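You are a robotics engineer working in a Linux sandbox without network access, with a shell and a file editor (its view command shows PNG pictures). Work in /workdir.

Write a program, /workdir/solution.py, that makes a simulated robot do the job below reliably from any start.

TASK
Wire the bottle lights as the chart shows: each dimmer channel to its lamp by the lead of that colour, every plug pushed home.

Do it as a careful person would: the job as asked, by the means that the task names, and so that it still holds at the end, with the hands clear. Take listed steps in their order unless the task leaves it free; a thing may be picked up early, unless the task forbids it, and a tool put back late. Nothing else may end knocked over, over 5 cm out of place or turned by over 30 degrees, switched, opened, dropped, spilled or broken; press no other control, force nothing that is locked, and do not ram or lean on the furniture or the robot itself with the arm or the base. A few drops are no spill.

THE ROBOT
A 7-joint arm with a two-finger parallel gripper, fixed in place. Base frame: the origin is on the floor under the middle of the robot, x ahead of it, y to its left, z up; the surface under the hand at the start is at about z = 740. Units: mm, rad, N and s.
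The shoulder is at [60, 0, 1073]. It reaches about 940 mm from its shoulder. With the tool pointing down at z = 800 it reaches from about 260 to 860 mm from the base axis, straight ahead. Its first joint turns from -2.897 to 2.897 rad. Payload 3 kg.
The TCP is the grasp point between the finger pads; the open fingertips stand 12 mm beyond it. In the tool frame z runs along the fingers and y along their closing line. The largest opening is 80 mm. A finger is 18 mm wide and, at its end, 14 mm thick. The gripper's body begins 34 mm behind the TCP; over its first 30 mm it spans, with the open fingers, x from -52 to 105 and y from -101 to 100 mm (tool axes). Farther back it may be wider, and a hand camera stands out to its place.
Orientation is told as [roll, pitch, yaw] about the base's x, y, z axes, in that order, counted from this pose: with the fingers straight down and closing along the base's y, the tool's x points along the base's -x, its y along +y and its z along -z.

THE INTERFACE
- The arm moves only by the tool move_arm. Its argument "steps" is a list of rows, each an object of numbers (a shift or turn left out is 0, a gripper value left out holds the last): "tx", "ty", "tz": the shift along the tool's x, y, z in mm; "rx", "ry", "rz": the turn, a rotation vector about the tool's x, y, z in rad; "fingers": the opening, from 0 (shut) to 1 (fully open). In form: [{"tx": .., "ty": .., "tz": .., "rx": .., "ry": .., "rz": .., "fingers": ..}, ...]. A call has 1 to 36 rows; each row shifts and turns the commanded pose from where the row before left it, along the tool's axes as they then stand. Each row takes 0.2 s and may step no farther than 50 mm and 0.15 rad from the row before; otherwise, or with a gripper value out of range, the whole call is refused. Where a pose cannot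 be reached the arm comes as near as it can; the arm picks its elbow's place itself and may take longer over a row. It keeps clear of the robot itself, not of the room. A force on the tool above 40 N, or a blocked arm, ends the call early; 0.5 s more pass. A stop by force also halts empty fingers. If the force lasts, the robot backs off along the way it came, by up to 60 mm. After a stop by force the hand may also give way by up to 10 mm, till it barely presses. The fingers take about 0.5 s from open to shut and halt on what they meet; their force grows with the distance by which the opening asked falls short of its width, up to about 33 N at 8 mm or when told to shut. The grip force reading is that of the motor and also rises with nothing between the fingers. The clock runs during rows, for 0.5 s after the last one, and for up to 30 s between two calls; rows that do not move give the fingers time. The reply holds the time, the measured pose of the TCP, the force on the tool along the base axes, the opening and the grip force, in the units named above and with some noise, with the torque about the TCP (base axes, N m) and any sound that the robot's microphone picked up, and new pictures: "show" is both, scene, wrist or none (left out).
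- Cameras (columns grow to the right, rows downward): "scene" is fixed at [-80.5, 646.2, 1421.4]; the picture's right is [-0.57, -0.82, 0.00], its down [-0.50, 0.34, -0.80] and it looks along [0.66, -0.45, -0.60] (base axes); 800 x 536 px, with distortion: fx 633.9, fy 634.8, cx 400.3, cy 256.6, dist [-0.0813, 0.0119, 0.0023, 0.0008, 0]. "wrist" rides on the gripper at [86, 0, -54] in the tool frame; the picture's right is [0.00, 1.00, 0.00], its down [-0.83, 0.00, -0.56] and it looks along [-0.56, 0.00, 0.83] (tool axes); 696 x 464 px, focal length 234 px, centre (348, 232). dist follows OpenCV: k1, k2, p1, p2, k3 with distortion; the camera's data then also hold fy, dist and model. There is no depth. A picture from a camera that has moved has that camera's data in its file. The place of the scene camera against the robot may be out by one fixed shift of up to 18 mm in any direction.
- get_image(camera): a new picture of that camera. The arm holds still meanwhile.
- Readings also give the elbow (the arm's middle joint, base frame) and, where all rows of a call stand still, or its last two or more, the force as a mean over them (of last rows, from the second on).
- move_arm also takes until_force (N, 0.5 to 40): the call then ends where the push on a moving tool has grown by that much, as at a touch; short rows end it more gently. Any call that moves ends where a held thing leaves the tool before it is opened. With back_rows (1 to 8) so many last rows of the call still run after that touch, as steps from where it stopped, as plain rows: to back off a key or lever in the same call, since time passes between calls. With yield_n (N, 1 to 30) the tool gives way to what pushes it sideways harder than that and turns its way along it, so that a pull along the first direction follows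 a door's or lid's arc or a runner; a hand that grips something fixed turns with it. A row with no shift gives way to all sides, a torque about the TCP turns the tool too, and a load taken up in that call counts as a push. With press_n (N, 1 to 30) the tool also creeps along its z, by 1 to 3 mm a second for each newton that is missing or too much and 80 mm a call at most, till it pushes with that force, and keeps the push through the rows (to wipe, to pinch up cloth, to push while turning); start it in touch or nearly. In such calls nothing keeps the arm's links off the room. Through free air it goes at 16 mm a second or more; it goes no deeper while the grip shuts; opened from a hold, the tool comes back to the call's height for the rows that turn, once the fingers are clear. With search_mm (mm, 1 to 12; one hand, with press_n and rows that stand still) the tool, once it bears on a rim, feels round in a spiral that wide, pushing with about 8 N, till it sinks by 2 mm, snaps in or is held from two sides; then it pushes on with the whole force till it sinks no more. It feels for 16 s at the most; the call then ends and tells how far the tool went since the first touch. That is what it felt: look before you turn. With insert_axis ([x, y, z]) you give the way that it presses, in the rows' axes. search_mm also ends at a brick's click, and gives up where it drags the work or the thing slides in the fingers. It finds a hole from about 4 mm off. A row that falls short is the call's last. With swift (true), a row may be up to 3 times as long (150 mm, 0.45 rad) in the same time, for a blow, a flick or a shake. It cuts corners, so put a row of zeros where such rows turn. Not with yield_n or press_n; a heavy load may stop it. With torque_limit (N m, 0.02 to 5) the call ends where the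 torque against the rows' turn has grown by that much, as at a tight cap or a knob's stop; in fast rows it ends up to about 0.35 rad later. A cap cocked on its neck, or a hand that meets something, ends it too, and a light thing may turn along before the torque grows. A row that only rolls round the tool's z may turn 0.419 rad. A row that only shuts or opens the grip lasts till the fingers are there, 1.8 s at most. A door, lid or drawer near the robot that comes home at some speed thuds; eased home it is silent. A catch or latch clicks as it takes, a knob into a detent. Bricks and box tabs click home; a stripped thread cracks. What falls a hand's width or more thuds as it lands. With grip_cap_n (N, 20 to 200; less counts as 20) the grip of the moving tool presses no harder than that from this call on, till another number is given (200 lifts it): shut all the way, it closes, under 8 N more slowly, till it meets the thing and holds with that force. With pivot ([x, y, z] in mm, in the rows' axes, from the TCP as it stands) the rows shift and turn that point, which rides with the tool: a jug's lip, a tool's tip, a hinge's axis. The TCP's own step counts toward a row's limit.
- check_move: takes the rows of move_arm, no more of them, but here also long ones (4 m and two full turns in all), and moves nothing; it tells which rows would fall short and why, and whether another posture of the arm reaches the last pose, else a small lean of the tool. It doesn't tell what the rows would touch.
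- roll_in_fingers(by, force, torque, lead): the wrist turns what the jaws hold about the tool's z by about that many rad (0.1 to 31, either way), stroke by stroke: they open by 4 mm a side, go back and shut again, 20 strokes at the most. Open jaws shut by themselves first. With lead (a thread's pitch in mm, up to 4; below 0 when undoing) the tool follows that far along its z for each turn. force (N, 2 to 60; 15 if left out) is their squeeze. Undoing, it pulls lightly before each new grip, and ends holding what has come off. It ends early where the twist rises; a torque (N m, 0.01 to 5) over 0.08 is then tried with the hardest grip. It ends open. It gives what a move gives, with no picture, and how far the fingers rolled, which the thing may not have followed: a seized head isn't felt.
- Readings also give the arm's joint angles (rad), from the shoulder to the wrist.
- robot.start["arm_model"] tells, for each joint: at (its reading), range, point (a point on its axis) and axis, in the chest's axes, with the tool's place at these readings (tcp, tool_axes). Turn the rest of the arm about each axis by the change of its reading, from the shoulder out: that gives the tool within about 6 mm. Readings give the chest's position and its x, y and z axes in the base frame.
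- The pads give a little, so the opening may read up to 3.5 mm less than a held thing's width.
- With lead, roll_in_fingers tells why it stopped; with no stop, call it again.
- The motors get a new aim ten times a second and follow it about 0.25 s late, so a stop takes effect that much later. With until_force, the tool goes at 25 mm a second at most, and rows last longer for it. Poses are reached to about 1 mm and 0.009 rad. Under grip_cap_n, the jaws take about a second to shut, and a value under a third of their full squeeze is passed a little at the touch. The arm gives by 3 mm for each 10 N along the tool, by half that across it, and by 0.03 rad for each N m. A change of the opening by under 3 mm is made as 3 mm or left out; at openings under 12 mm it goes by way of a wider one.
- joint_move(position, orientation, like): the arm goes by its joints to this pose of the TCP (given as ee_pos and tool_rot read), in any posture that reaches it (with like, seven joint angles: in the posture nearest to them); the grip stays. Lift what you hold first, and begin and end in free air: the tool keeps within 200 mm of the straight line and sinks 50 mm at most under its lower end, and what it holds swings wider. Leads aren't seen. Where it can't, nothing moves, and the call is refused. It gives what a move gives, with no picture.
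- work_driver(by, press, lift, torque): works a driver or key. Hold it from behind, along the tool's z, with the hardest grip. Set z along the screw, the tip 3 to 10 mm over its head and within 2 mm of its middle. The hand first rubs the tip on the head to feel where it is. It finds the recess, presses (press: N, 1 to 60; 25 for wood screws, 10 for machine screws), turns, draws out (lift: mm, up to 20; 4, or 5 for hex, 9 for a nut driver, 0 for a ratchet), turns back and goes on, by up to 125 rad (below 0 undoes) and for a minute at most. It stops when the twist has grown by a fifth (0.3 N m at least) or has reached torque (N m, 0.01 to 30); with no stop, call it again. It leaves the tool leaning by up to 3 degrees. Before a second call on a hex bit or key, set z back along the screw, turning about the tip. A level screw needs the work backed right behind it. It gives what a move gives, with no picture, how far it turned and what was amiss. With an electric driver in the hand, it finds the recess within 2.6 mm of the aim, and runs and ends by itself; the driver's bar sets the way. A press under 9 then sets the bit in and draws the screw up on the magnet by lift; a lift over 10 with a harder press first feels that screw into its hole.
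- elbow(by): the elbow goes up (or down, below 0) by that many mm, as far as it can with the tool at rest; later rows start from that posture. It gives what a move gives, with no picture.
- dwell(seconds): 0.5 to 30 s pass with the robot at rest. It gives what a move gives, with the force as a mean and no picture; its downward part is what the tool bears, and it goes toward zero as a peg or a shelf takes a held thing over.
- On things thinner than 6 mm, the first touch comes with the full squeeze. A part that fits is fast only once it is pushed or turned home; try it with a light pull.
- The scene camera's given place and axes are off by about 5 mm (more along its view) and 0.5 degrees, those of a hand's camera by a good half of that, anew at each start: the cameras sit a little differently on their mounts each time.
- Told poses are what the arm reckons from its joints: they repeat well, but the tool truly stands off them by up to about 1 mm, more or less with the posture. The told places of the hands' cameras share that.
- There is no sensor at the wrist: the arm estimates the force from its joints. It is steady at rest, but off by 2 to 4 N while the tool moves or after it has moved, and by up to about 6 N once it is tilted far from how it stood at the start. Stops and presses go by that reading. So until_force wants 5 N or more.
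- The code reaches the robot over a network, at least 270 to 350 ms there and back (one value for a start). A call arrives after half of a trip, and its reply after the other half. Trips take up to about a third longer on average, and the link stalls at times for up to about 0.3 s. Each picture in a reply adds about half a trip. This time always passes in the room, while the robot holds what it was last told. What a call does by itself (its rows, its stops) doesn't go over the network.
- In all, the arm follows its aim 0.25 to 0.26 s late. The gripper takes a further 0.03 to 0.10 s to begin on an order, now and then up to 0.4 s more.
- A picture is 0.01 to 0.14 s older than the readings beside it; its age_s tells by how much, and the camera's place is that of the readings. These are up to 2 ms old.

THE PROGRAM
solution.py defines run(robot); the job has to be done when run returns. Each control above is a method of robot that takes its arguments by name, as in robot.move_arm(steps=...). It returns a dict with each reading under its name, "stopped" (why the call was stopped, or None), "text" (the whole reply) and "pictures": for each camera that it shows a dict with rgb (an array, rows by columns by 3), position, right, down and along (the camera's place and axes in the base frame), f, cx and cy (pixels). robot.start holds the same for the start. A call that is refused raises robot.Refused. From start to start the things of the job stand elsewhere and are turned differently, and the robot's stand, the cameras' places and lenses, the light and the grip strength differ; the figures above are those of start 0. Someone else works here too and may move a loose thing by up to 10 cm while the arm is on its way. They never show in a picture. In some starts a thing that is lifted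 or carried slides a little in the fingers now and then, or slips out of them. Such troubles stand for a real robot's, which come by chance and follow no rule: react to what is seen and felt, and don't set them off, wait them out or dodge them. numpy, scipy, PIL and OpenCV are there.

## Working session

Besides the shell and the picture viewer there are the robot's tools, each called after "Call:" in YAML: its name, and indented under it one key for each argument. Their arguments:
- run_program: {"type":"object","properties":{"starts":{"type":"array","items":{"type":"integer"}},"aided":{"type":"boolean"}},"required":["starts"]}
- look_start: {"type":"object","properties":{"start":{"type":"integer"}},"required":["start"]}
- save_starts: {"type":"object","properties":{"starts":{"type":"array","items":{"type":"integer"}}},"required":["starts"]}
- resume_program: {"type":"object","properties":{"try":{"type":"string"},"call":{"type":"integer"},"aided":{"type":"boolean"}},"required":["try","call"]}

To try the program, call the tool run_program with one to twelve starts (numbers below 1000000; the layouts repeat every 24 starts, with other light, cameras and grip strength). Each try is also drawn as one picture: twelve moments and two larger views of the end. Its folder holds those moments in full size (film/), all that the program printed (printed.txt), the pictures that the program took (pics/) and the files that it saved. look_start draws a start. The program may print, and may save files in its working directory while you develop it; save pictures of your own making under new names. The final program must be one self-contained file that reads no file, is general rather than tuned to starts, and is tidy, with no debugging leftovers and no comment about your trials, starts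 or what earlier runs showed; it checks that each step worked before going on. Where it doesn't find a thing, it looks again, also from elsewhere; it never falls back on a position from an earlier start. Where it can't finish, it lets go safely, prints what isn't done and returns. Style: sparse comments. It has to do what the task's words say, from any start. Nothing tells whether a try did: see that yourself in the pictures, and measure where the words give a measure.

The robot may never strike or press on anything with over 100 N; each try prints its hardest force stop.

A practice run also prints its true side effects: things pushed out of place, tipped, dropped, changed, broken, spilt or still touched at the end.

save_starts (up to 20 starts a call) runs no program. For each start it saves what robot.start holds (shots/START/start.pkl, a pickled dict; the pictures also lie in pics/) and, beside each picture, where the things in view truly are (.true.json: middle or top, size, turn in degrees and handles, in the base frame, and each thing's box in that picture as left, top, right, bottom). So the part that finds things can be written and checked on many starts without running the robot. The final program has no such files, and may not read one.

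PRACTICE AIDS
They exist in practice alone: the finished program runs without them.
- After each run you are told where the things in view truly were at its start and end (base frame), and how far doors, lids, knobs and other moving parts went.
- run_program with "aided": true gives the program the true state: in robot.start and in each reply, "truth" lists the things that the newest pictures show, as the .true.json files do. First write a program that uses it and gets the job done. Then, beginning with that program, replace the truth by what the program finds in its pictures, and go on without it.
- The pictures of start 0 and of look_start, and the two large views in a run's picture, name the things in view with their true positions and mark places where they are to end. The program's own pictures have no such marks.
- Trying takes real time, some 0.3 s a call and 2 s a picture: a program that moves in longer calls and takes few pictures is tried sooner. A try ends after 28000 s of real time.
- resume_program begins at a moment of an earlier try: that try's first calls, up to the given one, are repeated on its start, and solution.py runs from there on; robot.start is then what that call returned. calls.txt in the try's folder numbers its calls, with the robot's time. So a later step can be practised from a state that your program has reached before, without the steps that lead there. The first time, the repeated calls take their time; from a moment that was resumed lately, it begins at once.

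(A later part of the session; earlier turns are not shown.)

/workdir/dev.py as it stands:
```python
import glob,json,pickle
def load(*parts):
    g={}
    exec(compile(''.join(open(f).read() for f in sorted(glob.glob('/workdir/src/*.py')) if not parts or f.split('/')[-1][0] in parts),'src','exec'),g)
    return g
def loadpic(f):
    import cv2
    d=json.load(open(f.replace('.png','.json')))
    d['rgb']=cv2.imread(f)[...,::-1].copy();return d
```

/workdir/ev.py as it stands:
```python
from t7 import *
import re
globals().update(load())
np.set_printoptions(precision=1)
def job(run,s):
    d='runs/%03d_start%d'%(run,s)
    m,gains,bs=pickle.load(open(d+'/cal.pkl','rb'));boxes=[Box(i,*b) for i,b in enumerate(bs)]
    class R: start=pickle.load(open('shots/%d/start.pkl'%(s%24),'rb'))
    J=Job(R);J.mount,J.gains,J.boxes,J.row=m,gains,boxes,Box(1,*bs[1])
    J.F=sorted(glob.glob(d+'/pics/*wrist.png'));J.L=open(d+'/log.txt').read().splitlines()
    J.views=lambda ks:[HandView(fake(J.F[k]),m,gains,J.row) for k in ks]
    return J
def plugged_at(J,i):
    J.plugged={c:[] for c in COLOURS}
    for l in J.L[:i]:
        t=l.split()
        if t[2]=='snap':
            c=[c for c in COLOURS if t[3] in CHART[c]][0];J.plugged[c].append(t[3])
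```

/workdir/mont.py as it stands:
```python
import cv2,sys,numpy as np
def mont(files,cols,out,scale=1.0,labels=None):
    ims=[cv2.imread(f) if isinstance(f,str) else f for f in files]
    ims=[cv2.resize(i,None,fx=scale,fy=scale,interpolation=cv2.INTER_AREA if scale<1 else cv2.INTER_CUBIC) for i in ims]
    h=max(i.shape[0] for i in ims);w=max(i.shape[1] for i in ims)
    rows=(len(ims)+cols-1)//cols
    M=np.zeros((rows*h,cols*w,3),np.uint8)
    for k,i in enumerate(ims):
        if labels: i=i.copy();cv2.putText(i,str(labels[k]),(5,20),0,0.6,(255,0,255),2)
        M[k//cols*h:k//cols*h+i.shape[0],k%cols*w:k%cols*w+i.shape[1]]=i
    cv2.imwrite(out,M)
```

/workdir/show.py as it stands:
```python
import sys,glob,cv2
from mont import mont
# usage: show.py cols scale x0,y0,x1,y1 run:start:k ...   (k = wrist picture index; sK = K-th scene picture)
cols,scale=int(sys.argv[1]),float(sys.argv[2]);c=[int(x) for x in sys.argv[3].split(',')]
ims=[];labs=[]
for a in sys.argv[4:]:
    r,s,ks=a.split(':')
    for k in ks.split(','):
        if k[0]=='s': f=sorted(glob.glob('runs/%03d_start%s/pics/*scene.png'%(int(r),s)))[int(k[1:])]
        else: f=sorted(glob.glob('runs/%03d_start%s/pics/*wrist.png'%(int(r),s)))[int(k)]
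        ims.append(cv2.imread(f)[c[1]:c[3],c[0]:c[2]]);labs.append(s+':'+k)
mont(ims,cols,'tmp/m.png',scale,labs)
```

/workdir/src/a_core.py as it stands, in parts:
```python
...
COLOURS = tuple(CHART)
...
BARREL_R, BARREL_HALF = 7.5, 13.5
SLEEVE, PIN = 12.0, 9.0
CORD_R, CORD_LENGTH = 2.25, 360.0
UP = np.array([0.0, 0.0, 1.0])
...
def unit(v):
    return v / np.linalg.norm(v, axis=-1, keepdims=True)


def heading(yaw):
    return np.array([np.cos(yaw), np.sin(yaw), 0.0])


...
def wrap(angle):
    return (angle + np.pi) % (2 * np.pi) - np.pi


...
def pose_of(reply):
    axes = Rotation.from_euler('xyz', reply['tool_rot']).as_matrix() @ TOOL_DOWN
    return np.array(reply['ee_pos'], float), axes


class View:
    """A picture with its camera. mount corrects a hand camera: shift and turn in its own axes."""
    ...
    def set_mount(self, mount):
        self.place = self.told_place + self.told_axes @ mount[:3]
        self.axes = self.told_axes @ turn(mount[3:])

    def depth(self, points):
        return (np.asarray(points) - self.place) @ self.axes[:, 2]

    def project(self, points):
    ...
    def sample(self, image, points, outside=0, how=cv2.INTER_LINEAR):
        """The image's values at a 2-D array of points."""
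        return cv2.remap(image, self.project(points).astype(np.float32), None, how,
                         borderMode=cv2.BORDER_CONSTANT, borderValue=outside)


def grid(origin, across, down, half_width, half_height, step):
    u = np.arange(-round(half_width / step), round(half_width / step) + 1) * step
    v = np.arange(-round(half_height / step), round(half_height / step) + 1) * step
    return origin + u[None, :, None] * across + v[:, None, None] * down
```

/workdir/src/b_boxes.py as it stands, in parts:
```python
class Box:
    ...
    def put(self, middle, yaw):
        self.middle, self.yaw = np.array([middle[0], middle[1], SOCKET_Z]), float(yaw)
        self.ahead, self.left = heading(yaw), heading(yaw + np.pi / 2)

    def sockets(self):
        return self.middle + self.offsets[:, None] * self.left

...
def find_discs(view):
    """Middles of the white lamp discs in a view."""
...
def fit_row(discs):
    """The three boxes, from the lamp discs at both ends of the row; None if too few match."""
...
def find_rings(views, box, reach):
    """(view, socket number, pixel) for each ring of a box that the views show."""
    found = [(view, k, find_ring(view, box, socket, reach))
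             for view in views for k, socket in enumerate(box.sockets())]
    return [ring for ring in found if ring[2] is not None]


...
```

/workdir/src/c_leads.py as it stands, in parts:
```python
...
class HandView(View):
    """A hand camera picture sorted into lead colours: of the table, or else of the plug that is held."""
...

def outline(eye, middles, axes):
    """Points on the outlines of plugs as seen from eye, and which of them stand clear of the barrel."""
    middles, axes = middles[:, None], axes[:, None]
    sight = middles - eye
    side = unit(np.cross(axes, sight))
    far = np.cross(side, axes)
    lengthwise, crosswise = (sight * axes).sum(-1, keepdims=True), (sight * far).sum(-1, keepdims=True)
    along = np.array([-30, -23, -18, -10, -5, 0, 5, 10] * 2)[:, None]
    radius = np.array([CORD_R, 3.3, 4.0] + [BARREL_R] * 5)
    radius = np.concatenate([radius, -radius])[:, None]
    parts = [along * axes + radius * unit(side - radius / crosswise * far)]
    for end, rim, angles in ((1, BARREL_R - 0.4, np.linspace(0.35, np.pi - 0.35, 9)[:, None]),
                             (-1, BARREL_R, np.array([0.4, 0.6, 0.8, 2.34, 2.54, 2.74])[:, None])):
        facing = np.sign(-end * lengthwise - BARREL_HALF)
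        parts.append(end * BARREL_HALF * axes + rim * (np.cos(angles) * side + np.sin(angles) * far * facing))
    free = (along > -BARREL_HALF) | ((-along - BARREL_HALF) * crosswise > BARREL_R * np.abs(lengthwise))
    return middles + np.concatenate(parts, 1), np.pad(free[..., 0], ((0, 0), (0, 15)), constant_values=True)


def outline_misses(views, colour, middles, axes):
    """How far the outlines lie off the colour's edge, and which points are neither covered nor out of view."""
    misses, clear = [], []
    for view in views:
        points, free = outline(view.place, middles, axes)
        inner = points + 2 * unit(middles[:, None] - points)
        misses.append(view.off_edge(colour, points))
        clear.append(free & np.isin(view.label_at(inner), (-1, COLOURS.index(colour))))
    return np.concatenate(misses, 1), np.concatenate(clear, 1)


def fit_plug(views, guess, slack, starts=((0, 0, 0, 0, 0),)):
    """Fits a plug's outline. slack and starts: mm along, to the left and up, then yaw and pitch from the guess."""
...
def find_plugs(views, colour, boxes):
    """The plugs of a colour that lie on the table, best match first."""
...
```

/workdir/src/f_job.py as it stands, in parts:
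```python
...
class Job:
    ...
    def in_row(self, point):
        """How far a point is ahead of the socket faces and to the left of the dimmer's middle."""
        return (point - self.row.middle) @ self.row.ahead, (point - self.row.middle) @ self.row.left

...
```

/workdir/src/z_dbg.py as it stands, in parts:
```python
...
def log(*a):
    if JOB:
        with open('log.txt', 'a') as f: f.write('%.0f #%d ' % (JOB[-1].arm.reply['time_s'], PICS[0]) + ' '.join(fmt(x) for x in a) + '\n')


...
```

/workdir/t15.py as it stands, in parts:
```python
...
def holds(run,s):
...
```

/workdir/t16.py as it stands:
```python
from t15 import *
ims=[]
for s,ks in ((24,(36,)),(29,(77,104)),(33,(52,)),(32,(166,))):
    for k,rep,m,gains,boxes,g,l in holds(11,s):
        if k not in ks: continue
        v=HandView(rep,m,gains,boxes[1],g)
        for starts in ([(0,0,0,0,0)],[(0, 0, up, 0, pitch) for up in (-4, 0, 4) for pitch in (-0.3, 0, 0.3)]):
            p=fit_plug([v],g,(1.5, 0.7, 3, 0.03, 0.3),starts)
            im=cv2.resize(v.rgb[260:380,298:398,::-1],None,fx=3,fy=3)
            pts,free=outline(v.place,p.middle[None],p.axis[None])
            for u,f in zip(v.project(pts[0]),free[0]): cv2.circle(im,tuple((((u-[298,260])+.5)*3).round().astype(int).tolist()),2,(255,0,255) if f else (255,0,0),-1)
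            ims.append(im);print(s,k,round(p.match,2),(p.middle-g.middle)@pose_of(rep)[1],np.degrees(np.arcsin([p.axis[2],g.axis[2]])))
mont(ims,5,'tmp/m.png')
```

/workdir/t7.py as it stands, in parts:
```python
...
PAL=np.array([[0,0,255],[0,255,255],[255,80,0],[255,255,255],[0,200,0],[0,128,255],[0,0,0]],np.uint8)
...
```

View /workdir/tmp/m.png

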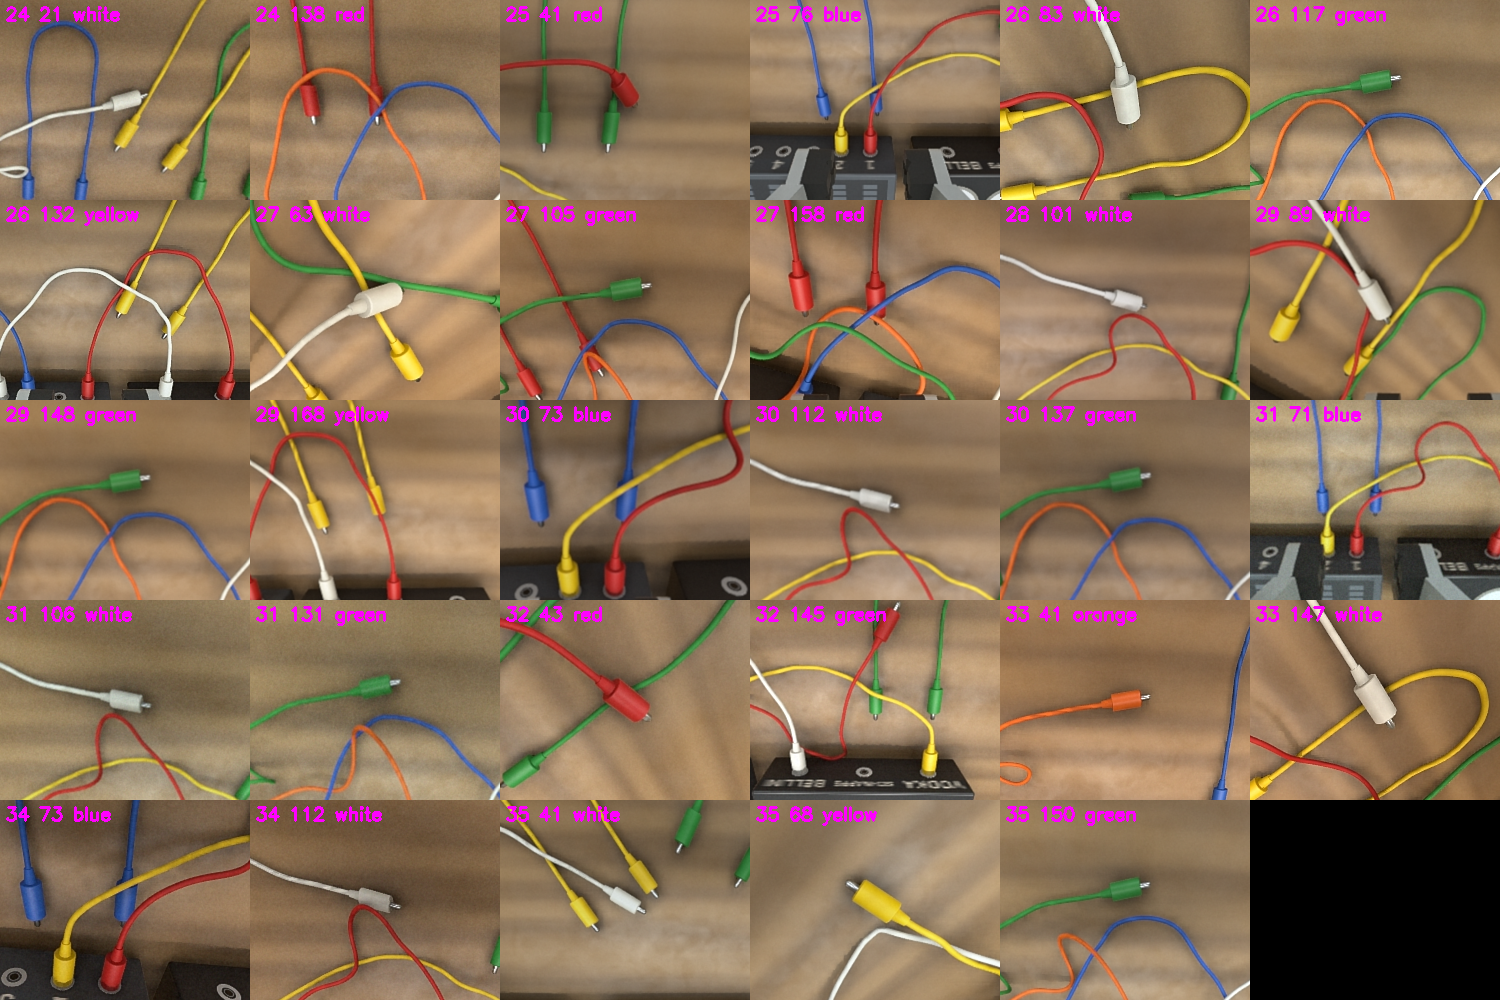

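```bash
cd /workdir; cat > t18.py <<'E'
from t7 import *
globals().update(load())
ims=[];labs=[]
for s in range(24):
    st=pickle.load(open('shots/%d/start.pkl'%s,'rb'))
    boxes=fit_row([d for p in st['pictures'].values() for d in find_discs(View(p))]);b=boxes[1]
    v=View(st['pictures']['scene'])
    pts=grid(b.middle-36*UP-80*b.ahead+100*b.left,-b.left,-b.ahead,740,280,4)
    im=v.sample(v.rgb,pts)[...,::-1].copy();im[v.depth(pts)<50]=0
    for l in (375,500,650): cv2.line(im,(185-(l-100)//4,0),(185-(l-100)//4,141),(255,0,255),1)
    cv2.line(im,(0,70+215//4),(371,70+215//4),(255,255,0),1)
    sh=np.array([60,0,0])-b.middle
    ims.append(im);labs.append('%d n%.0f l%.0f'%(s,sh@b.ahead,sh@b.left))
mont(ims,4,'tmp/m.png',1,labs)
E
python t18.py; grep -h -B3 -A1 "limit at 40" runs/011_start28/log.txt runs/011_start32/log.txt| cut -c1-210
```

```text
145 #31 survey red:[[-156 -141 747 19 0.94] [-135 -204 748 19 0.91]] blue:[[-110 96 747 3 0.87] [-107 30 747 3 0.86]] white:[[-81 -363 749 13 0.79] [-97 -298 749 9 0.71]] green:[[-68 387 746 12 0.83] [-59 321 7
145 #31 move red 1 15.00 True
152 #34 grasp red [-156.12 -140.96] 747.32 pitch 0.49 match 0.98 0.99 cost 0.00 gap 28 [0.00 0.25 0.00]
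157 #34 arm [558.25 -26.93 755.00] [558.20 -27.30 754.50] [1.00 0.90 -1.80] 27.00 [stopped in row 2: the force on the tool passed its limit at 40 N (the readings are from after the stop); the commanded pose is 
160 #34 gripped 13.70 [-0.05 -0.37 -0.40] [1.20 1.10 -1.80]
--
268 #48 tug to [-185.00 215.13] 62.08
273 #48 arm [581.24 535.75 782.43] [539.20 517.00 774.80] [-0.50 -0.30 0.30] 3.00 [stopped in row 2: the force on the tool changed by as much as was asked; the commanded pose now lies on the row's line, as far 
275 #48 held back [-1.70 -2.20 -1.30] 3.00
276 #48 arm [581.24 535.75 782.43] [546.10 519.70 776.70] [-1.10 -1.50 -0.80] 3.00 [stopped in row 1: the force on the tool passed its limit at 40 N (the readings are from after the stop); the commanded pose is
278 #48 held back [-2.30 -2.90 -2.70] 3.00
```

View /workdir/tmp/m.png

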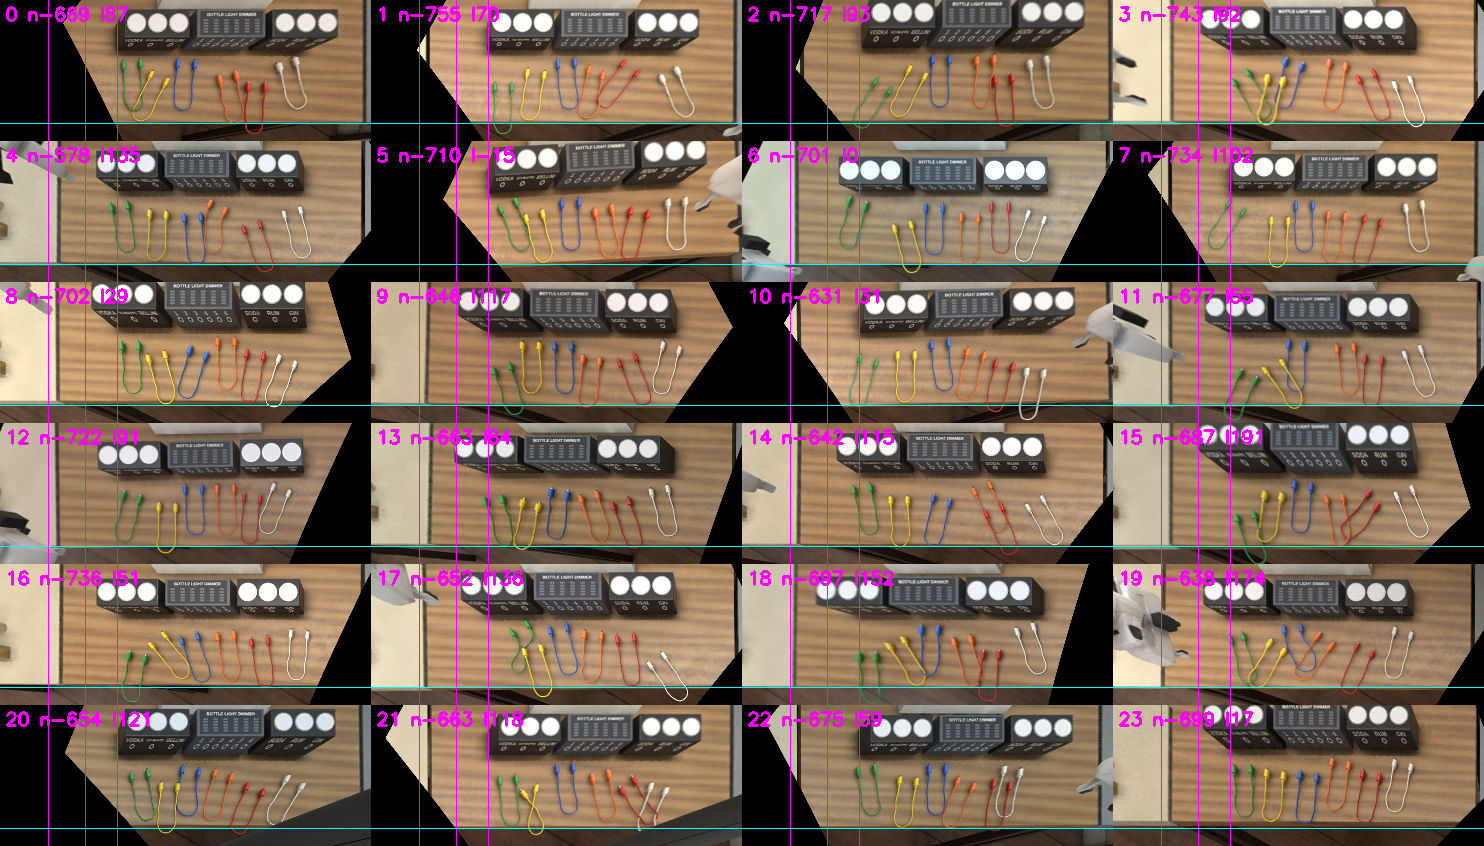

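```bash
cd /workdir; grep -h " hold " runs/011_*/log.txt | python -c "
import sys,re,numpy as np
R=[]
for l in sys.stdin:
    r=re.match(r'\d+ #(\d+) hold (\w+) (\S+) \[(.*?)\] shift \[(.*?)\] pitch (\S+) (\S+)',l)
    v=[*map(float,r[5].split()),float(r[6])-float(r[7])];R.append(v)
    if abs(v[2])>1.8 or abs(v[3])>7 or abs(v[0])>1.3 or float(r[3])<0.85: print(l.strip()[:120])
R=np.array(R);print(len(R),np.median(R,0),R.std(0))"; grep " box " runs/011_*/log.txt | awk '{gsub(/[\[\]]/,""); if ($5*$5+$6*$6>6) print}' | cut -c10-80 | head -40; python show.py 3 0.72 0,0,696,330 11:25:79 11:30:80 11:31:74 11:34:80 11:26:135 11:24:140 11:24:23,24,25
```

```text
205 #36 hold white 0.90 [-1.52 0.24 5.64] shift [-0.68 0.24 -2.47] pitch -15.47 -0.02 gap 13.90
509 #77 hold white 0.91 [-2.08 -0.11 4.38] shift [-1.17 -0.11 -3.24] pitch -17.77 0.03 gap 13.70
561 #83 hold white 0.94 [-0.48 -0.01 7.69] shift [0.91 0.16 2.24] pitch 6.69 -2.52 gap 13.70
686 #104 hold white 0.90 [-3.05 -0.20 4.96] shift [-1.11 -0.20 -2.85] pitch -16.43 0.08 gap 13.70
756 #110 hold white 0.93 [-1.88 -0.25 7.74] shift [1.08 -0.19 2.59] pitch 9.34 -2.34 gap 13.70
153 [-0.26  0.01 -0.28  0.85] [0.34463354 0.34763065 0.75143503 3.19738313]
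start24/log.txt:201 #35 box BELLINI -3.13 -0.76 0.01
start24/log.txt:238 #38 box BELLINI 11.30 -5.11 3.09
start24/log.txt:271 #41 box BELLINI 8.15 -3.04 5.68
start24/log.txt:305 #44 box BELLINI 8.42 -2.62 8.33
start24/log.txt:340 #47 box BELLINI 9.95 -0.90 11.39
start24/log.txt:845 #133 box VODKA -2.38 1.59 12.26
start24/log.txt:974 #148 box 1 5.74 0.54 0.29
start24/log.txt:1070 #161 box SCHNAPPS 3.37 1.16 11.72
start26/log.txt:382 #56 box SODA 2.44 -0.61 -0.48
start29/log.txt:717 #106 box BELLINI 11.85 -4.03 3.85
start29/log.txt:752 #109 box BELLINI 11.84 -3.37 7.50
start32/log.txt:831 #140 box BELLINI 2.13 1.48 -0.29
start32/log.txt:963 #155 box GIN 2.45 0.32 -0.06
start33/log.txt:378 #54 box 6 11.21 -4.30 3.49
start33/log.txt:414 #57 box 6 10.83 -3.08 6.59
start33/log.txt:450 #60 box 6 9.89 -1.31 9.35
start33/log.txt:542 #72 box 6 11.12 -2.02 12.35
start34/log.txt:881 #132 box GIN -3.09 1.37 -0.14
start34/log.txt:941 #142 box 5 -5.54 -0.35 -0.21
start35/log.txt:437 #61 box 2 -4.77 -3.13 1.43
```

View /workdir/tmp/m.png

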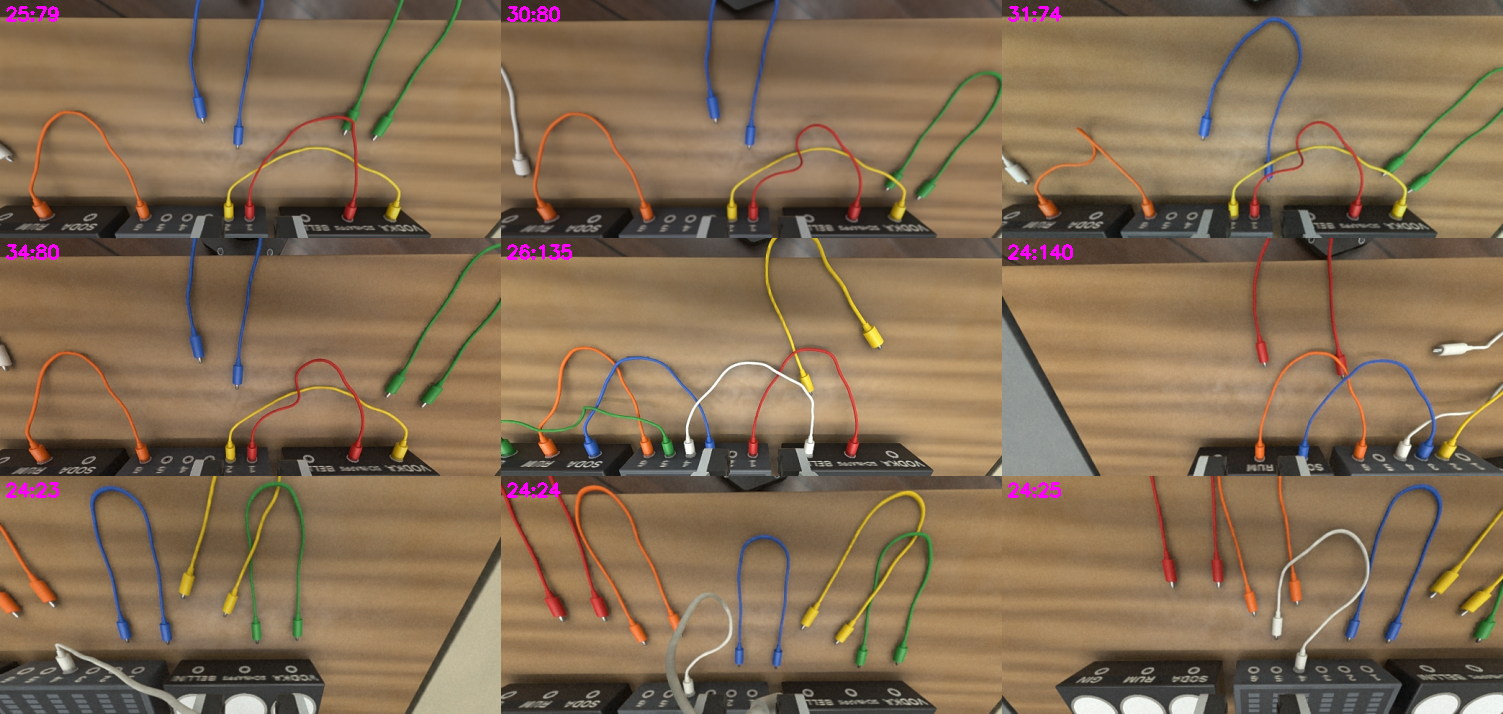

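```bash
cd /workdir; cat > t19.py <<'E'
from ev import *
np.set_printoptions(precision=2)
for s in (24,34,30,31,25):
    J=job(11,s);boxes=J.boxes
    V=[View(loadpic(f),J.mount) for f in J.F[2:8]]
    R=[find_rings(V,b,4) for b in boxes];first=np.concatenate([[*b.middle[:2],b.yaw] for b in boxes])
    for mode in ('none','f','fk','z','view'):
        def mis(x,pr=True):
            for i,v in enumerate(V):
                v.set_mount(x[:6]);v.focal=np.array([233.8,233.8])*(1+x[15]*(mode in('f','fk')));v.dist=np.array([x[16]*(mode=='fk'),0,0,0,0])
                if mode=='z': v.place=v.place+x[17]*UP
                if mode=='view': v.place=v.place+x[18+3*i:21+3*i]
            for b,(a,c,y) in zip(boxes,x[6:15].reshape(3,3)): b.put((a,c),y)
            e=np.concatenate([v.project(b.sockets()[k])-p for b,r in zip(boxes,R) for v,k,p in r])
            return np.concatenate([e,x[:3]/8,x[3:6]/.015,x[15:18]*[1,1,.1],x[18:]*0.2]) if pr else e
        x=least_squares(mis,np.concatenate([J.mount,first,np.zeros(21)]),x_scale='jac').x
        print(s,mode,'rms %.2f'%mis(x,False).std(),x[:3],x[3:6]*1000,x[9:11],x[15:18]*[100,100,1],x[18:].reshape(6,3)@np.array([J.row.ahead,J.row.left,UP]).T if mode=='view' and s==24 else '')
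E
python t19.py
```

```text
24 none rms 0.67 [ 0.16 -1.3   2.3 ] [-4.03  1.67  2.12] [674.15 273.85] [0. 0. 0.] 
24 f rms 0.60 [ 1.35 -2.8  -1.82] [-12.7   -0.92   3.47] [674.1  274.55] [2.58 0.   0.  ] 
24 fk rms 0.60 [ 1.31 -2.81 -2.18] [-12.62  -0.91   3.41] [674.16 274.53] [2.62 0.12 0.  ] 
24 z rms 0.56 [-0.12  2.82 -0.06] [-1.25  1.44  1.9 ] [674.22 273.7 ] [ 0.   0.  -4.5] 
24 view rms 0.10 [ 1.26 -0.94  1.44] [-0.77 -4.36  5.52] [674.09 273.41] [-0. -0. -0.] [[ 0.23 -0.67 -0.28]
 [ 0.25 -0.71  0.13]
 [ 1.19  1.33 -0.27]
 [-0.19 -0.39 -0.26]
 [-1.4   0.5  -0.24]
 [-0.08 -0.06  0.13]]
34 none rms 0.27 [-0.48 -0.01  7.61] [ 5.32 -0.29  2.89] [624.29 272.99] [0. 0. 0.] 
34 f rms 0.27 [-0.49  0.01  7.67] [ 5.44 -0.26  2.87] [624.29 272.98] [-0.04  0.    0.  ] 
34 fk rms 0.27 [-0.53 -0.04  7.41] [ 5.28 -0.23  2.84] [624.35 272.97] [0.01 0.08 0.  ] 
34 z rms 0.27 [-0.47  0.46  7.35] [ 5.55 -0.35  2.91] [624.3  273.01] [ 0.    0.   -0.53] 
34 view rms 0.04 [ 0.12 -1.24  6.02] [ 4.28 -0.07  3.4 ] [622.46 272.78] [ 0. -0. -0.] 
30 none rms 0.22 [-0.76  0.86 -0.18] [ 3.23 -1.84  3.33] [674.41 326.41] [0. 0. 0.] 
30 f rms 0.21 [-0.58  0.55 -1.07] [ 1.25 -2.36  3.55] [674.46 326.52] [0.57 0.   0.  ] 
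30 fk rms 0.20 [-0.57  0.56 -0.96] [ 1.23 -2.37  3.57] [674.44 326.52] [ 0.55 -0.03  0.  ] 
30 z rms 0.21 [-0.74  0.45  0.07] [ 2.99 -1.8   3.34] [674.41 326.42] [0.   0.   0.47] 
30 view rms 0.07 [-0.6   0.89 -0.79] [ 4.51 -1.55  2.35] [674.25 326.65] [ 0. -0.  0.] 
31 none rms 0.24 [-1.6   3.72  0.41] [-2.79 -2.39 -1.79] [724.44 275.76] [0. 0. 0.] 
31 f rms 0.22 [-1.32  3.23 -1.  ] [-5.81 -3.25 -1.44] [724.52 275.92] [0.89 0.   0.  ] 
31 fk rms 0.21 [-1.3   3.24 -0.85] [-5.85 -3.27 -1.4 ] [724.5  275.93] [ 0.86 -0.04  0.  ] 
31 z rms 0.22 [-1.53  2.51  1.16] [-3.44 -2.37 -1.7 ] [724.44 275.8 ] [0.   0.   1.39] 
31 view rms 0.09 [-1.    2.82 -0.27] [-3.48 -3.41 -1.71] [723.5  275.61] [-0. -0.  0.] 
25 none rms 0.19 [0.95 1.12 1.43] [ 0.8   2.83 -0.69] [723.49 326.85] [0. 0. 0.] 
25 f rms 0.18 [1.14 0.78 0.46] [-1.4   2.26 -0.45] [723.54 326.97] [0.63 0.   0.  ] 
25 fk rms 0.18 [1.15 0.78 0.57] [-1.42  2.25 -0.43] [723.53 326.97] [ 0.61 -0.03  0.  ] 
25 z rms 0.17 [0.98 0.15 2.01] [ 0.23  2.91 -0.68] [723.49 326.88] [0.   0.   1.09] 
25 view rms 0.07 [0.61 0.52 0.76] [ 0.3   1.86 -0.46] [723.3  326.15] [ 0.  0. -0.] 
```

```bash
cd /workdir; cat > land.py <<'E'
import re,glob,sys,numpy as np,collections
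R=collections.defaultdict(list)
for f in sorted(glob.glob('runs/%03d_*/log.txt'%int(sys.argv[1]))):
    L=open(f).read().splitlines();c=lay=None;direct=0
    for l in L:
        t=l.split()
        if t[2]=='move': c=t[3];lay=None
        if t[2]=='lay': lay=[float(x) for x in t[3:6]]
        if t[2]=='survey' and lay:
            r=re.search(c+r':\[\[(.*?)\]',l)
            if r: v=[float(x) for x in r[1].split()];R[c].append('%s:%+.0f,%+.0f z%.0f y%.0f'%(f.split('start')[1].split('/')[0],v[0]-lay[0],v[1]-lay[1],v[2]-747,v[3]))
            lay=None
for c in R: print(c,' | '.join(R[c]))
E
python land.py 11; grep -h " move " runs/011_*/log.txt | awk '{print $4,$5,$7}' | sort | uniq -c | tr '\n' ';'; python show.py 4 0.47 0,0,800,536 11:25:s1,s2,s3,s4,s5,s6,s9,s10
```

```text
white 24:-2,-54 z3 y106 | 25:+14,-54 z2 y79 | 26:+1,-34 z4 y74 | 27:+0,-47 z9 y-137 | 28:+13,-61 z1 y76 | 29:-8,-67 z1 y71 | 30:+16,-46 z2 y77 | 31:+11,-50 z3 y80 | 32:+13,-38 z3 y75 | 33:+0,-42 z5 y90 | 34:+13,-56 z2 y77 | 35:+18,-69 z2 y59
orange 24:+12,-62 z0 y66 | 25:+14,-57 z1 y67 | 26:+20,-62 z0 y71 | 27:+3,-53 z1 y99 | 28:+7,-58 z0 y63 | 31:+10,-54 z1 y99 | 32:+8,-54 z1 y100 | 33:+8,-52 z1 y99 | 34:+10,-60 z1 y65 | 35:+8,-58 z1 y99
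blue 24:+22,-70 z-1 y62 | 25:+24,-59 z1 y68 | 26:+14,-64 z0 y71 | 27:+29,-54 z1 y66 | 28:+16,-60 z0 y72 | 29:+18,-71 z0 y68 | 30:+26,-58 z1 y70 | 31:-6,-50 z2 y78 | 32:+15,-59 z1 y71 | 33:+48,-53 z1 y58 | 34:+24,-64 z1 y68 | 35:+8,-62 z1 y66
red 24:+26,-54 z2 y65 | 25:+8,-39 z5 y56 | 26:+16,-32 z3 y69 | 28:+12,-62 z0 y92 | 29:+7,-48 z3 y71 | 30:+21,-52 z1 y96 | 31:+12,-56 z1 y99 | 32:+2,-43 z4 y106 | 33:-4,-39 z2 y102 | 34:+12,-36 z1 y96 | 35:+26,-55 z2 y75
green 24:-24,-57 z-2 y103 | 25:+2,-68 z1 y100 | 26:+9,-56 z1 y99 | 27:+8,-53 z1 y99 | 28:-22,-73 z0 y109 | 29:+6,-58 z1 y97 | 30:+2,-59 z1 y99 | 31:+10,-69 z1 y101 | 32:-1,-60 z3 y91 | 34:+11,-76 z1 y82 | 35:+8,-56 z1 y100
yellow 26:+12,-74 z1 y83 | 33:+5,-60 z3 y98 | 35:-30,-122 z5 y-170
     12 blue 3 False;     14 blue SODA True;     10 green 5 False;     12 green GIN True;     16 orange 6 False;      2 orange RUM False;     10 orange RUM True;     12 red 1 True;     13 red SCHNAPPS False;     12 white 4 True;     17 white BELLINI False;      8 yellow 2 False;      4 yellow 2 True;     11 yellow VODKA False;
```

View /workdir/tmp/m.png

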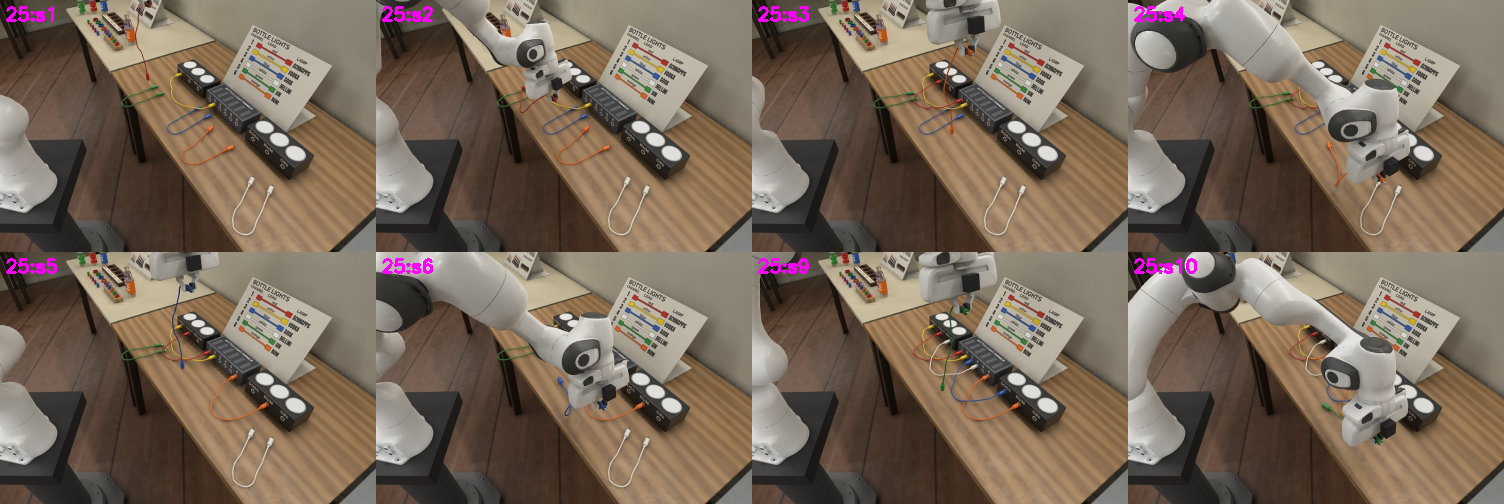

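```bash
cd /workdir; cp -r src tmp/src_v2; python - <<'E'
p='src/c_leads.py';s=open(p).read()
a=s.index('def outline(');b=s.index('def outline_misses')
s=s[:a]+'''def pierces(eye, points, middles, axes, low, high, radius):
    """Whether the lines from eye through points pass through a length of the plugs' own axes."""
    start, way = eye - middles, points - eye
    start_along, way_along = ((v * axes).sum(-1, keepdims=True) for v in (start, way))
    start, way = start - start_along * axes, way - way_along * axes
    limits = [(end - start_along) / np.where(way_along, way_along, 1e-6) for end in (low, high)]
    nearest = -(start * way).sum(-1, keepdims=True) / ((way * way).sum(-1, keepdims=True) + 1e-9)
    return np.linalg.norm(start + np.clip(nearest, np.minimum(*limits), np.maximum(*limits)) * way, axis=-1) < radius


def outline(eye, middles, axes):
    """Points on the edges of plugs, and which of them lie on the outline as seen from eye."""
    middles, axes = middles[:, None], axes[:, None]
    side = unit(np.cross(axes, middles - eye))
    far = np.cross(side, axes)
    distance = np.maximum(((middles - eye) * far).sum(-1, keepdims=True), 9)
    along = np.array([-30, -23, -18, -10, -5, 0, 5, 10] * 2)[:, None]
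    radius = np.outer([1, -1], [CORD_R, 3.3, 4.0] + [BARREL_R] * 5).reshape(-1, 1)
    angles = (np.arange(20)[:, None] + 0.5) * np.pi / 10
    rim = (BARREL_R - 0.2) * (np.cos(angles) * side + np.sin(angles) * far)
    points = middles + np.concatenate([along * axes + radius * unit(side - radius / distance * far),
                                       rim + BARREL_HALF * axes, rim - BARREL_HALF * axes], 1)
    hidden = pierces(eye, points, middles, axes, 0.05 - BARREL_HALF, BARREL_HALF - 0.05, BARREL_R - 0.5)
    hidden[:, 16:] |= pierces(eye, points[:, 16:], middles, axes, -BARREL_HALF - SLEEVE, 0, 4.3)
    return points, ~hidden


'''+s[b:]
open(p,'w').write(s)
E
python t16.py | head -10
cat > t20.py <<'E'
from ev import *
import t7,t15
old={};exec(''.join(open('tmp/src_v2/'+f).read() for f in ('a_core.py','b_boxes.py','c_leads.py')),old)
for nm,G in (('old',old),('new',globals())):
    E=[];M=[];miss=0;t=time.time()
    for s in range(24,36):
        J=job(11,s);V=J.views(range(8,12))
        T=json.load(open(glob.glob('shots/%d/pics/*scene.true.json'%(s-24))[0]));T=T['things'] if isinstance(T,dict) else T
        for c in COLOURS:
            P=G['find_plugs'](V,c,J.boxes);miss+=2-len(P)
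            for p in P:
                tt=[x for x in T if x['name']==c+' plug' and np.linalg.norm(p.middle-x['centre'])<15]
                M.append(p.match)
                if tt: e=p.middle-tt[0]['centre'];E.append([e@p.axis,e@heading(p.yaw+1.57),e[2],(np.degrees(p.yaw)-tt[0]['yaw'])%180-90])
                elif c!='orange' or abs(wrap(p.yaw-J.row.yaw))>1: print('extra',s,c,p.match)
    print(nm,miss,np.mean(E,0),np.std(E,0),np.percentile(M,[0,5,50])*100,time.time()-t)
R=[]
for s in range(24,36):
    for k,rep,m,gains,boxes,g,l in t15.holds(11,s):
        v=HandView(rep,m,gains,boxes[1],g);p=fit_plug([v],g,(1.5, 0.7, 3, 0.03, 0.3),[(0, 0, up, 0, pitch) for up in (-4, 0, 4) for pitch in (-0.3, 0, 0.3)])
        r=[*(p.middle-g.middle)@pose_of(rep)[1],np.degrees(np.arcsin(p.axis[2])-np.arcsin(g.axis[2])),100*p.match];R.append(r)
        if abs(r[3])>6 or abs(r[2])>2 or p.match<.8: print(s,k,g.colour,np.array(r))
print(np.median(R,0),np.std(R,0))
E
python t20.py
```

```text
24 36 0.85 [-0.4  0.2  0.7] [ 0.4 -0. ]
24 36 0.85 [-0.4  0.2  0.7] [ 0.4 -0. ]
29 77 0.91 [-0.5 -0.3  0.4] [0.1 0. ]
29 77 0.91 [-0.5 -0.3  0.4] [0.1 0. ]
29 104 0.91 [-0.4 -0.3  0.5] [0.4 0.1]
29 104 0.91 [-0.4 -0.3  0.5] [0.4 0.1]
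33 52 0.99 [ 0.2 -0.  -0.4] [-16.2 -15.4]
33 52 0.99 [ 0.2 -0.  -0.4] [-16.2 -15.4]
32 166 0.9 [ 0.   0.  -2.3] [4.5 0.2]
32 166 0.9 [-0.   0.  -2.4] [4.2 0.2]
old 0 [0.1 0.1 0.8 0.2] [0.9 1.1 0.8 1.2] [62.8 70.  87.5] 16.71098256111145
extra 24 white 0.7728280222974592
new 0 [-0.   0.1  0.8  0.2] [0.9 1.1 0.8 1.3] [60.4 71.3 85.8] 21.20609140396118
24 39 white [ 0.9  0.1  2.9 12.1 88.5]
24 42 white [ 0.9  0.1  2.6 11.2 91.5]
24 45 white [ 1.1  0.1  2.7 10.7 88.7]
24 48 white [ 0.8  0.   2.1 16.4 85.7]
25 127 green [ 0.2  0.2 -0.5  6.6 97.6]
29 80 white [ 1.3 -0.2  3.1 12.2 92.6]
29 83 white [ 0.8 -0.1  2.3 10.  95.3]
29 107 white [ 1.  -0.1  2.6 12.3 92.7]
29 110 white [ 1.1 -0.2  2.6 11.5 94.6]
32 166 green [-0.   0.  -2.4  4.  90.2]
[-0.1  0.  -0.5  1.  97.8] [0.4 0.2 0.9 3.  3. ]
```

```bash
cd /workdir; cat > t21.py <<'E'
from ev import *
import t15
J=job(11,24);V=J.views(range(8,12))
P=find_plugs(V,'white',J.boxes)
for p in P: print(np.round(J.in_row(p.middle)),np.degrees(wrap(p.yaw-J.row.yaw)),p.match)
ims=[]
for v in V:
    u=v.project(P[0].middle).astype(int)
    if 60<u[0]<630:
        im=np.hstack([v.rgb[u[1]-60:u[1]+60,u[0]-60:u[0]+60,::-1],PAL[v.labels[u[1]-60:u[1]+60,u[0]-60:u[0]+60]]]);ims.append(cv2.resize(im,None,fx=3,fy=3))
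for k,rep,m,gains,boxes,g,l in t15.holds(11,32):
    if k in(166,156):
        v=HandView(rep,m,gains,boxes[1],g);ims.append(cv2.resize(np.hstack([v.rgb[260:380,288:408,::-1],PAL[v.labels[260:380,288:408]]]),None,fx=3,fy=3))
mont(ims,2,'tmp/m.png',0.8)
E
python t21.py; sed -n '/#160/,/#167/p' runs/011_start32/log.txt | cut -c1-200 | head
```

```text
[-292. -270.] 93.61020442919629 0.7728280222974592
[ -65. -257.] 20.888892735698448 0.7023190209764361
993 #160 survey red:[[-168 311 750 142 0.94]] green:[[-191 -117 750 91 0.86]]
993 #160 move green 5 2.40 False
1002 #163 grasp green [-190.50 -116.71] 749.92 pitch -11.24 match 0.98 0.99 cost 0.00 gap 28 [-0.00 0.25 0.00]
1007 #163 gripped 13.80 [0.48 0.05 0.48] [-0.60 -0.40 1.10]
1023 #165 rings 2 0.06
1023 #165 box 5 [1.44 1.10] -0.42
1027 #166 hold green 0.91 [-1.34 0.51 6.28] shift [-0.09 0.51 -1.76] pitch 5.88 0.21 gap 14.00
1030 #166 arm [677.73 268.06 780.51] [679.10 267.70 783.70] [3.10 -1.00 3.00] 14.00 []
1030 #166 aim 5 [-0.00 0.35 0.00] 536.06 [0.72 -0.17 1.75]
1035 #166 nosnap 5 -1.4:3 -0.6:4 0.5:7 1.6:8 2.4:10Traceback (most recent call last):
  File "/workdir/t21.py", line 10, in <module>
    im=np.hstack([v.rgb[u[1]-60:u[1]+60,u[0]-60:u[0]+60,::-1],PAL[v.labels[u[1]-60:u[1]+60,u[0]-60:u[0]+60]]]);ims.append(cv2.resize(im,None,fx=3,fy=3))
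                                                                                                                          ~~~~~~~~~~^^^^^^^^^^^^^^^^^^^
cv2.error: OpenCV(4.12.0) /io/opencv/modules/imgproc/src/resize.cpp:4208: error: (-215:Assertion failed) !ssize.empty() in function 'resize'
```

View /workdir/tmp/m.png

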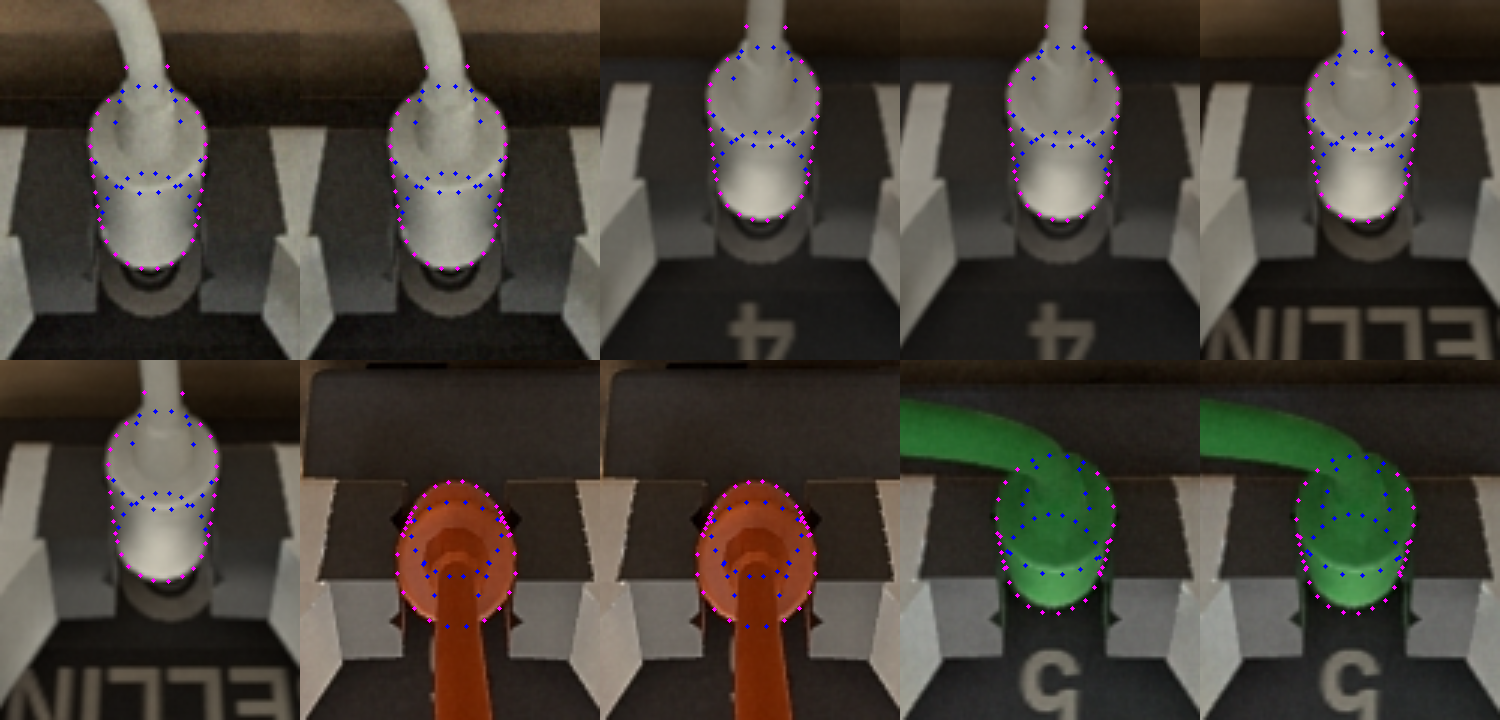

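```bash
cd /workdir; cat > t21.py <<'E'
from ev import *
J=job(11,24);V=J.views(range(8,12))
ims=[]
for v in V[:2]+V[3:]: ims+=[v.rgb[:300,:,::-1],PAL[v.labels[:300]]]
mont(ims,2,'tmp/m.png',1)
E
python t21.py
```

```text
(no output)
```

View /workdir/tmp/m.png

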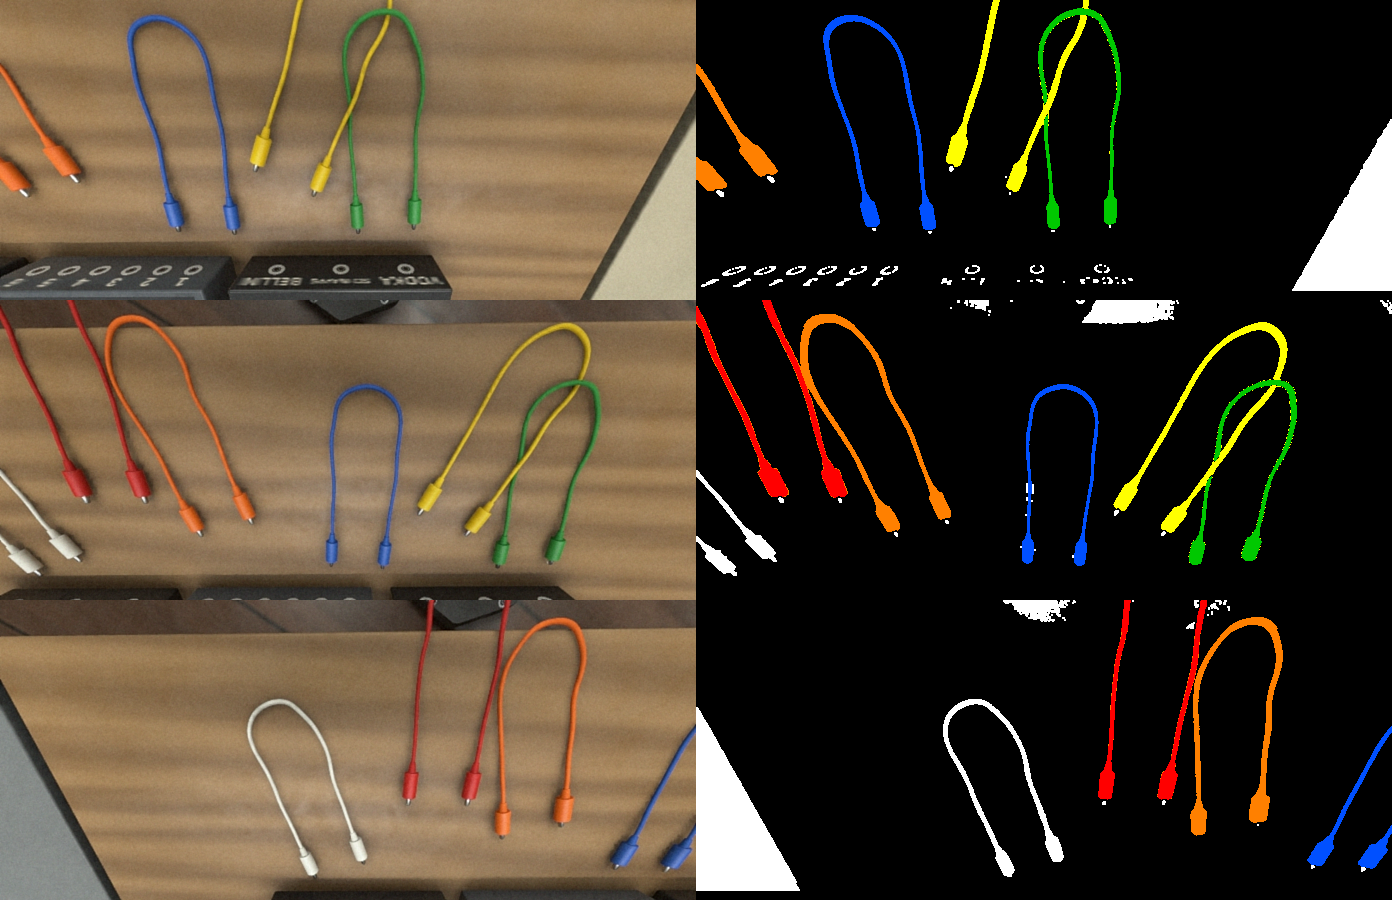

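```bash
cd /workdir; cat runs/01[01]_*/log.txt | grep -o "heard: [a-z ,]*" | sort | uniq -c; grep -h -i "pop" runs/010_start0/log.txt | cut -c1-250; grep -h "out of\|fell short\|could not" runs/011_*/log.txt | cut -c1-200 | head -5; grep -h " aim " runs/011_*/log.txt | awk '{gsub(/[\[\]]/,""); print $4, $6, $7, $8}' | sort -k4 -n | tail -5; grep -hc "as was asked" runs/011_*/log.txt | tr '\n' ' '
```

```text
      1 heard: pop
    146 heard: snap
      1 heard: thud
745 arm [766.50 -42.71 1165.00] [763.60 -37.90 1162.70] [-2.60 10.10 -13.50] 13.90 [heard: pop]
345 #48 SETBACK white the arm was stopped or fell short
485 #63 SETBACK orange the arm was stopped or fell short
544 #72 SETBACK orange the arm was stopped or fell short
662 #93 SETBACK orange the arm was stopped or fell short
RUM 0.23 0.00 667.92
GIN 0.17 -0.14 685.12
GIN 0.20 -0.08 685.72
GIN 0.31 -0.12 686.54
GIN 0.21 -0.08 686.81
1 1 7 8 0 12 2 3 5 1 0 8 
```

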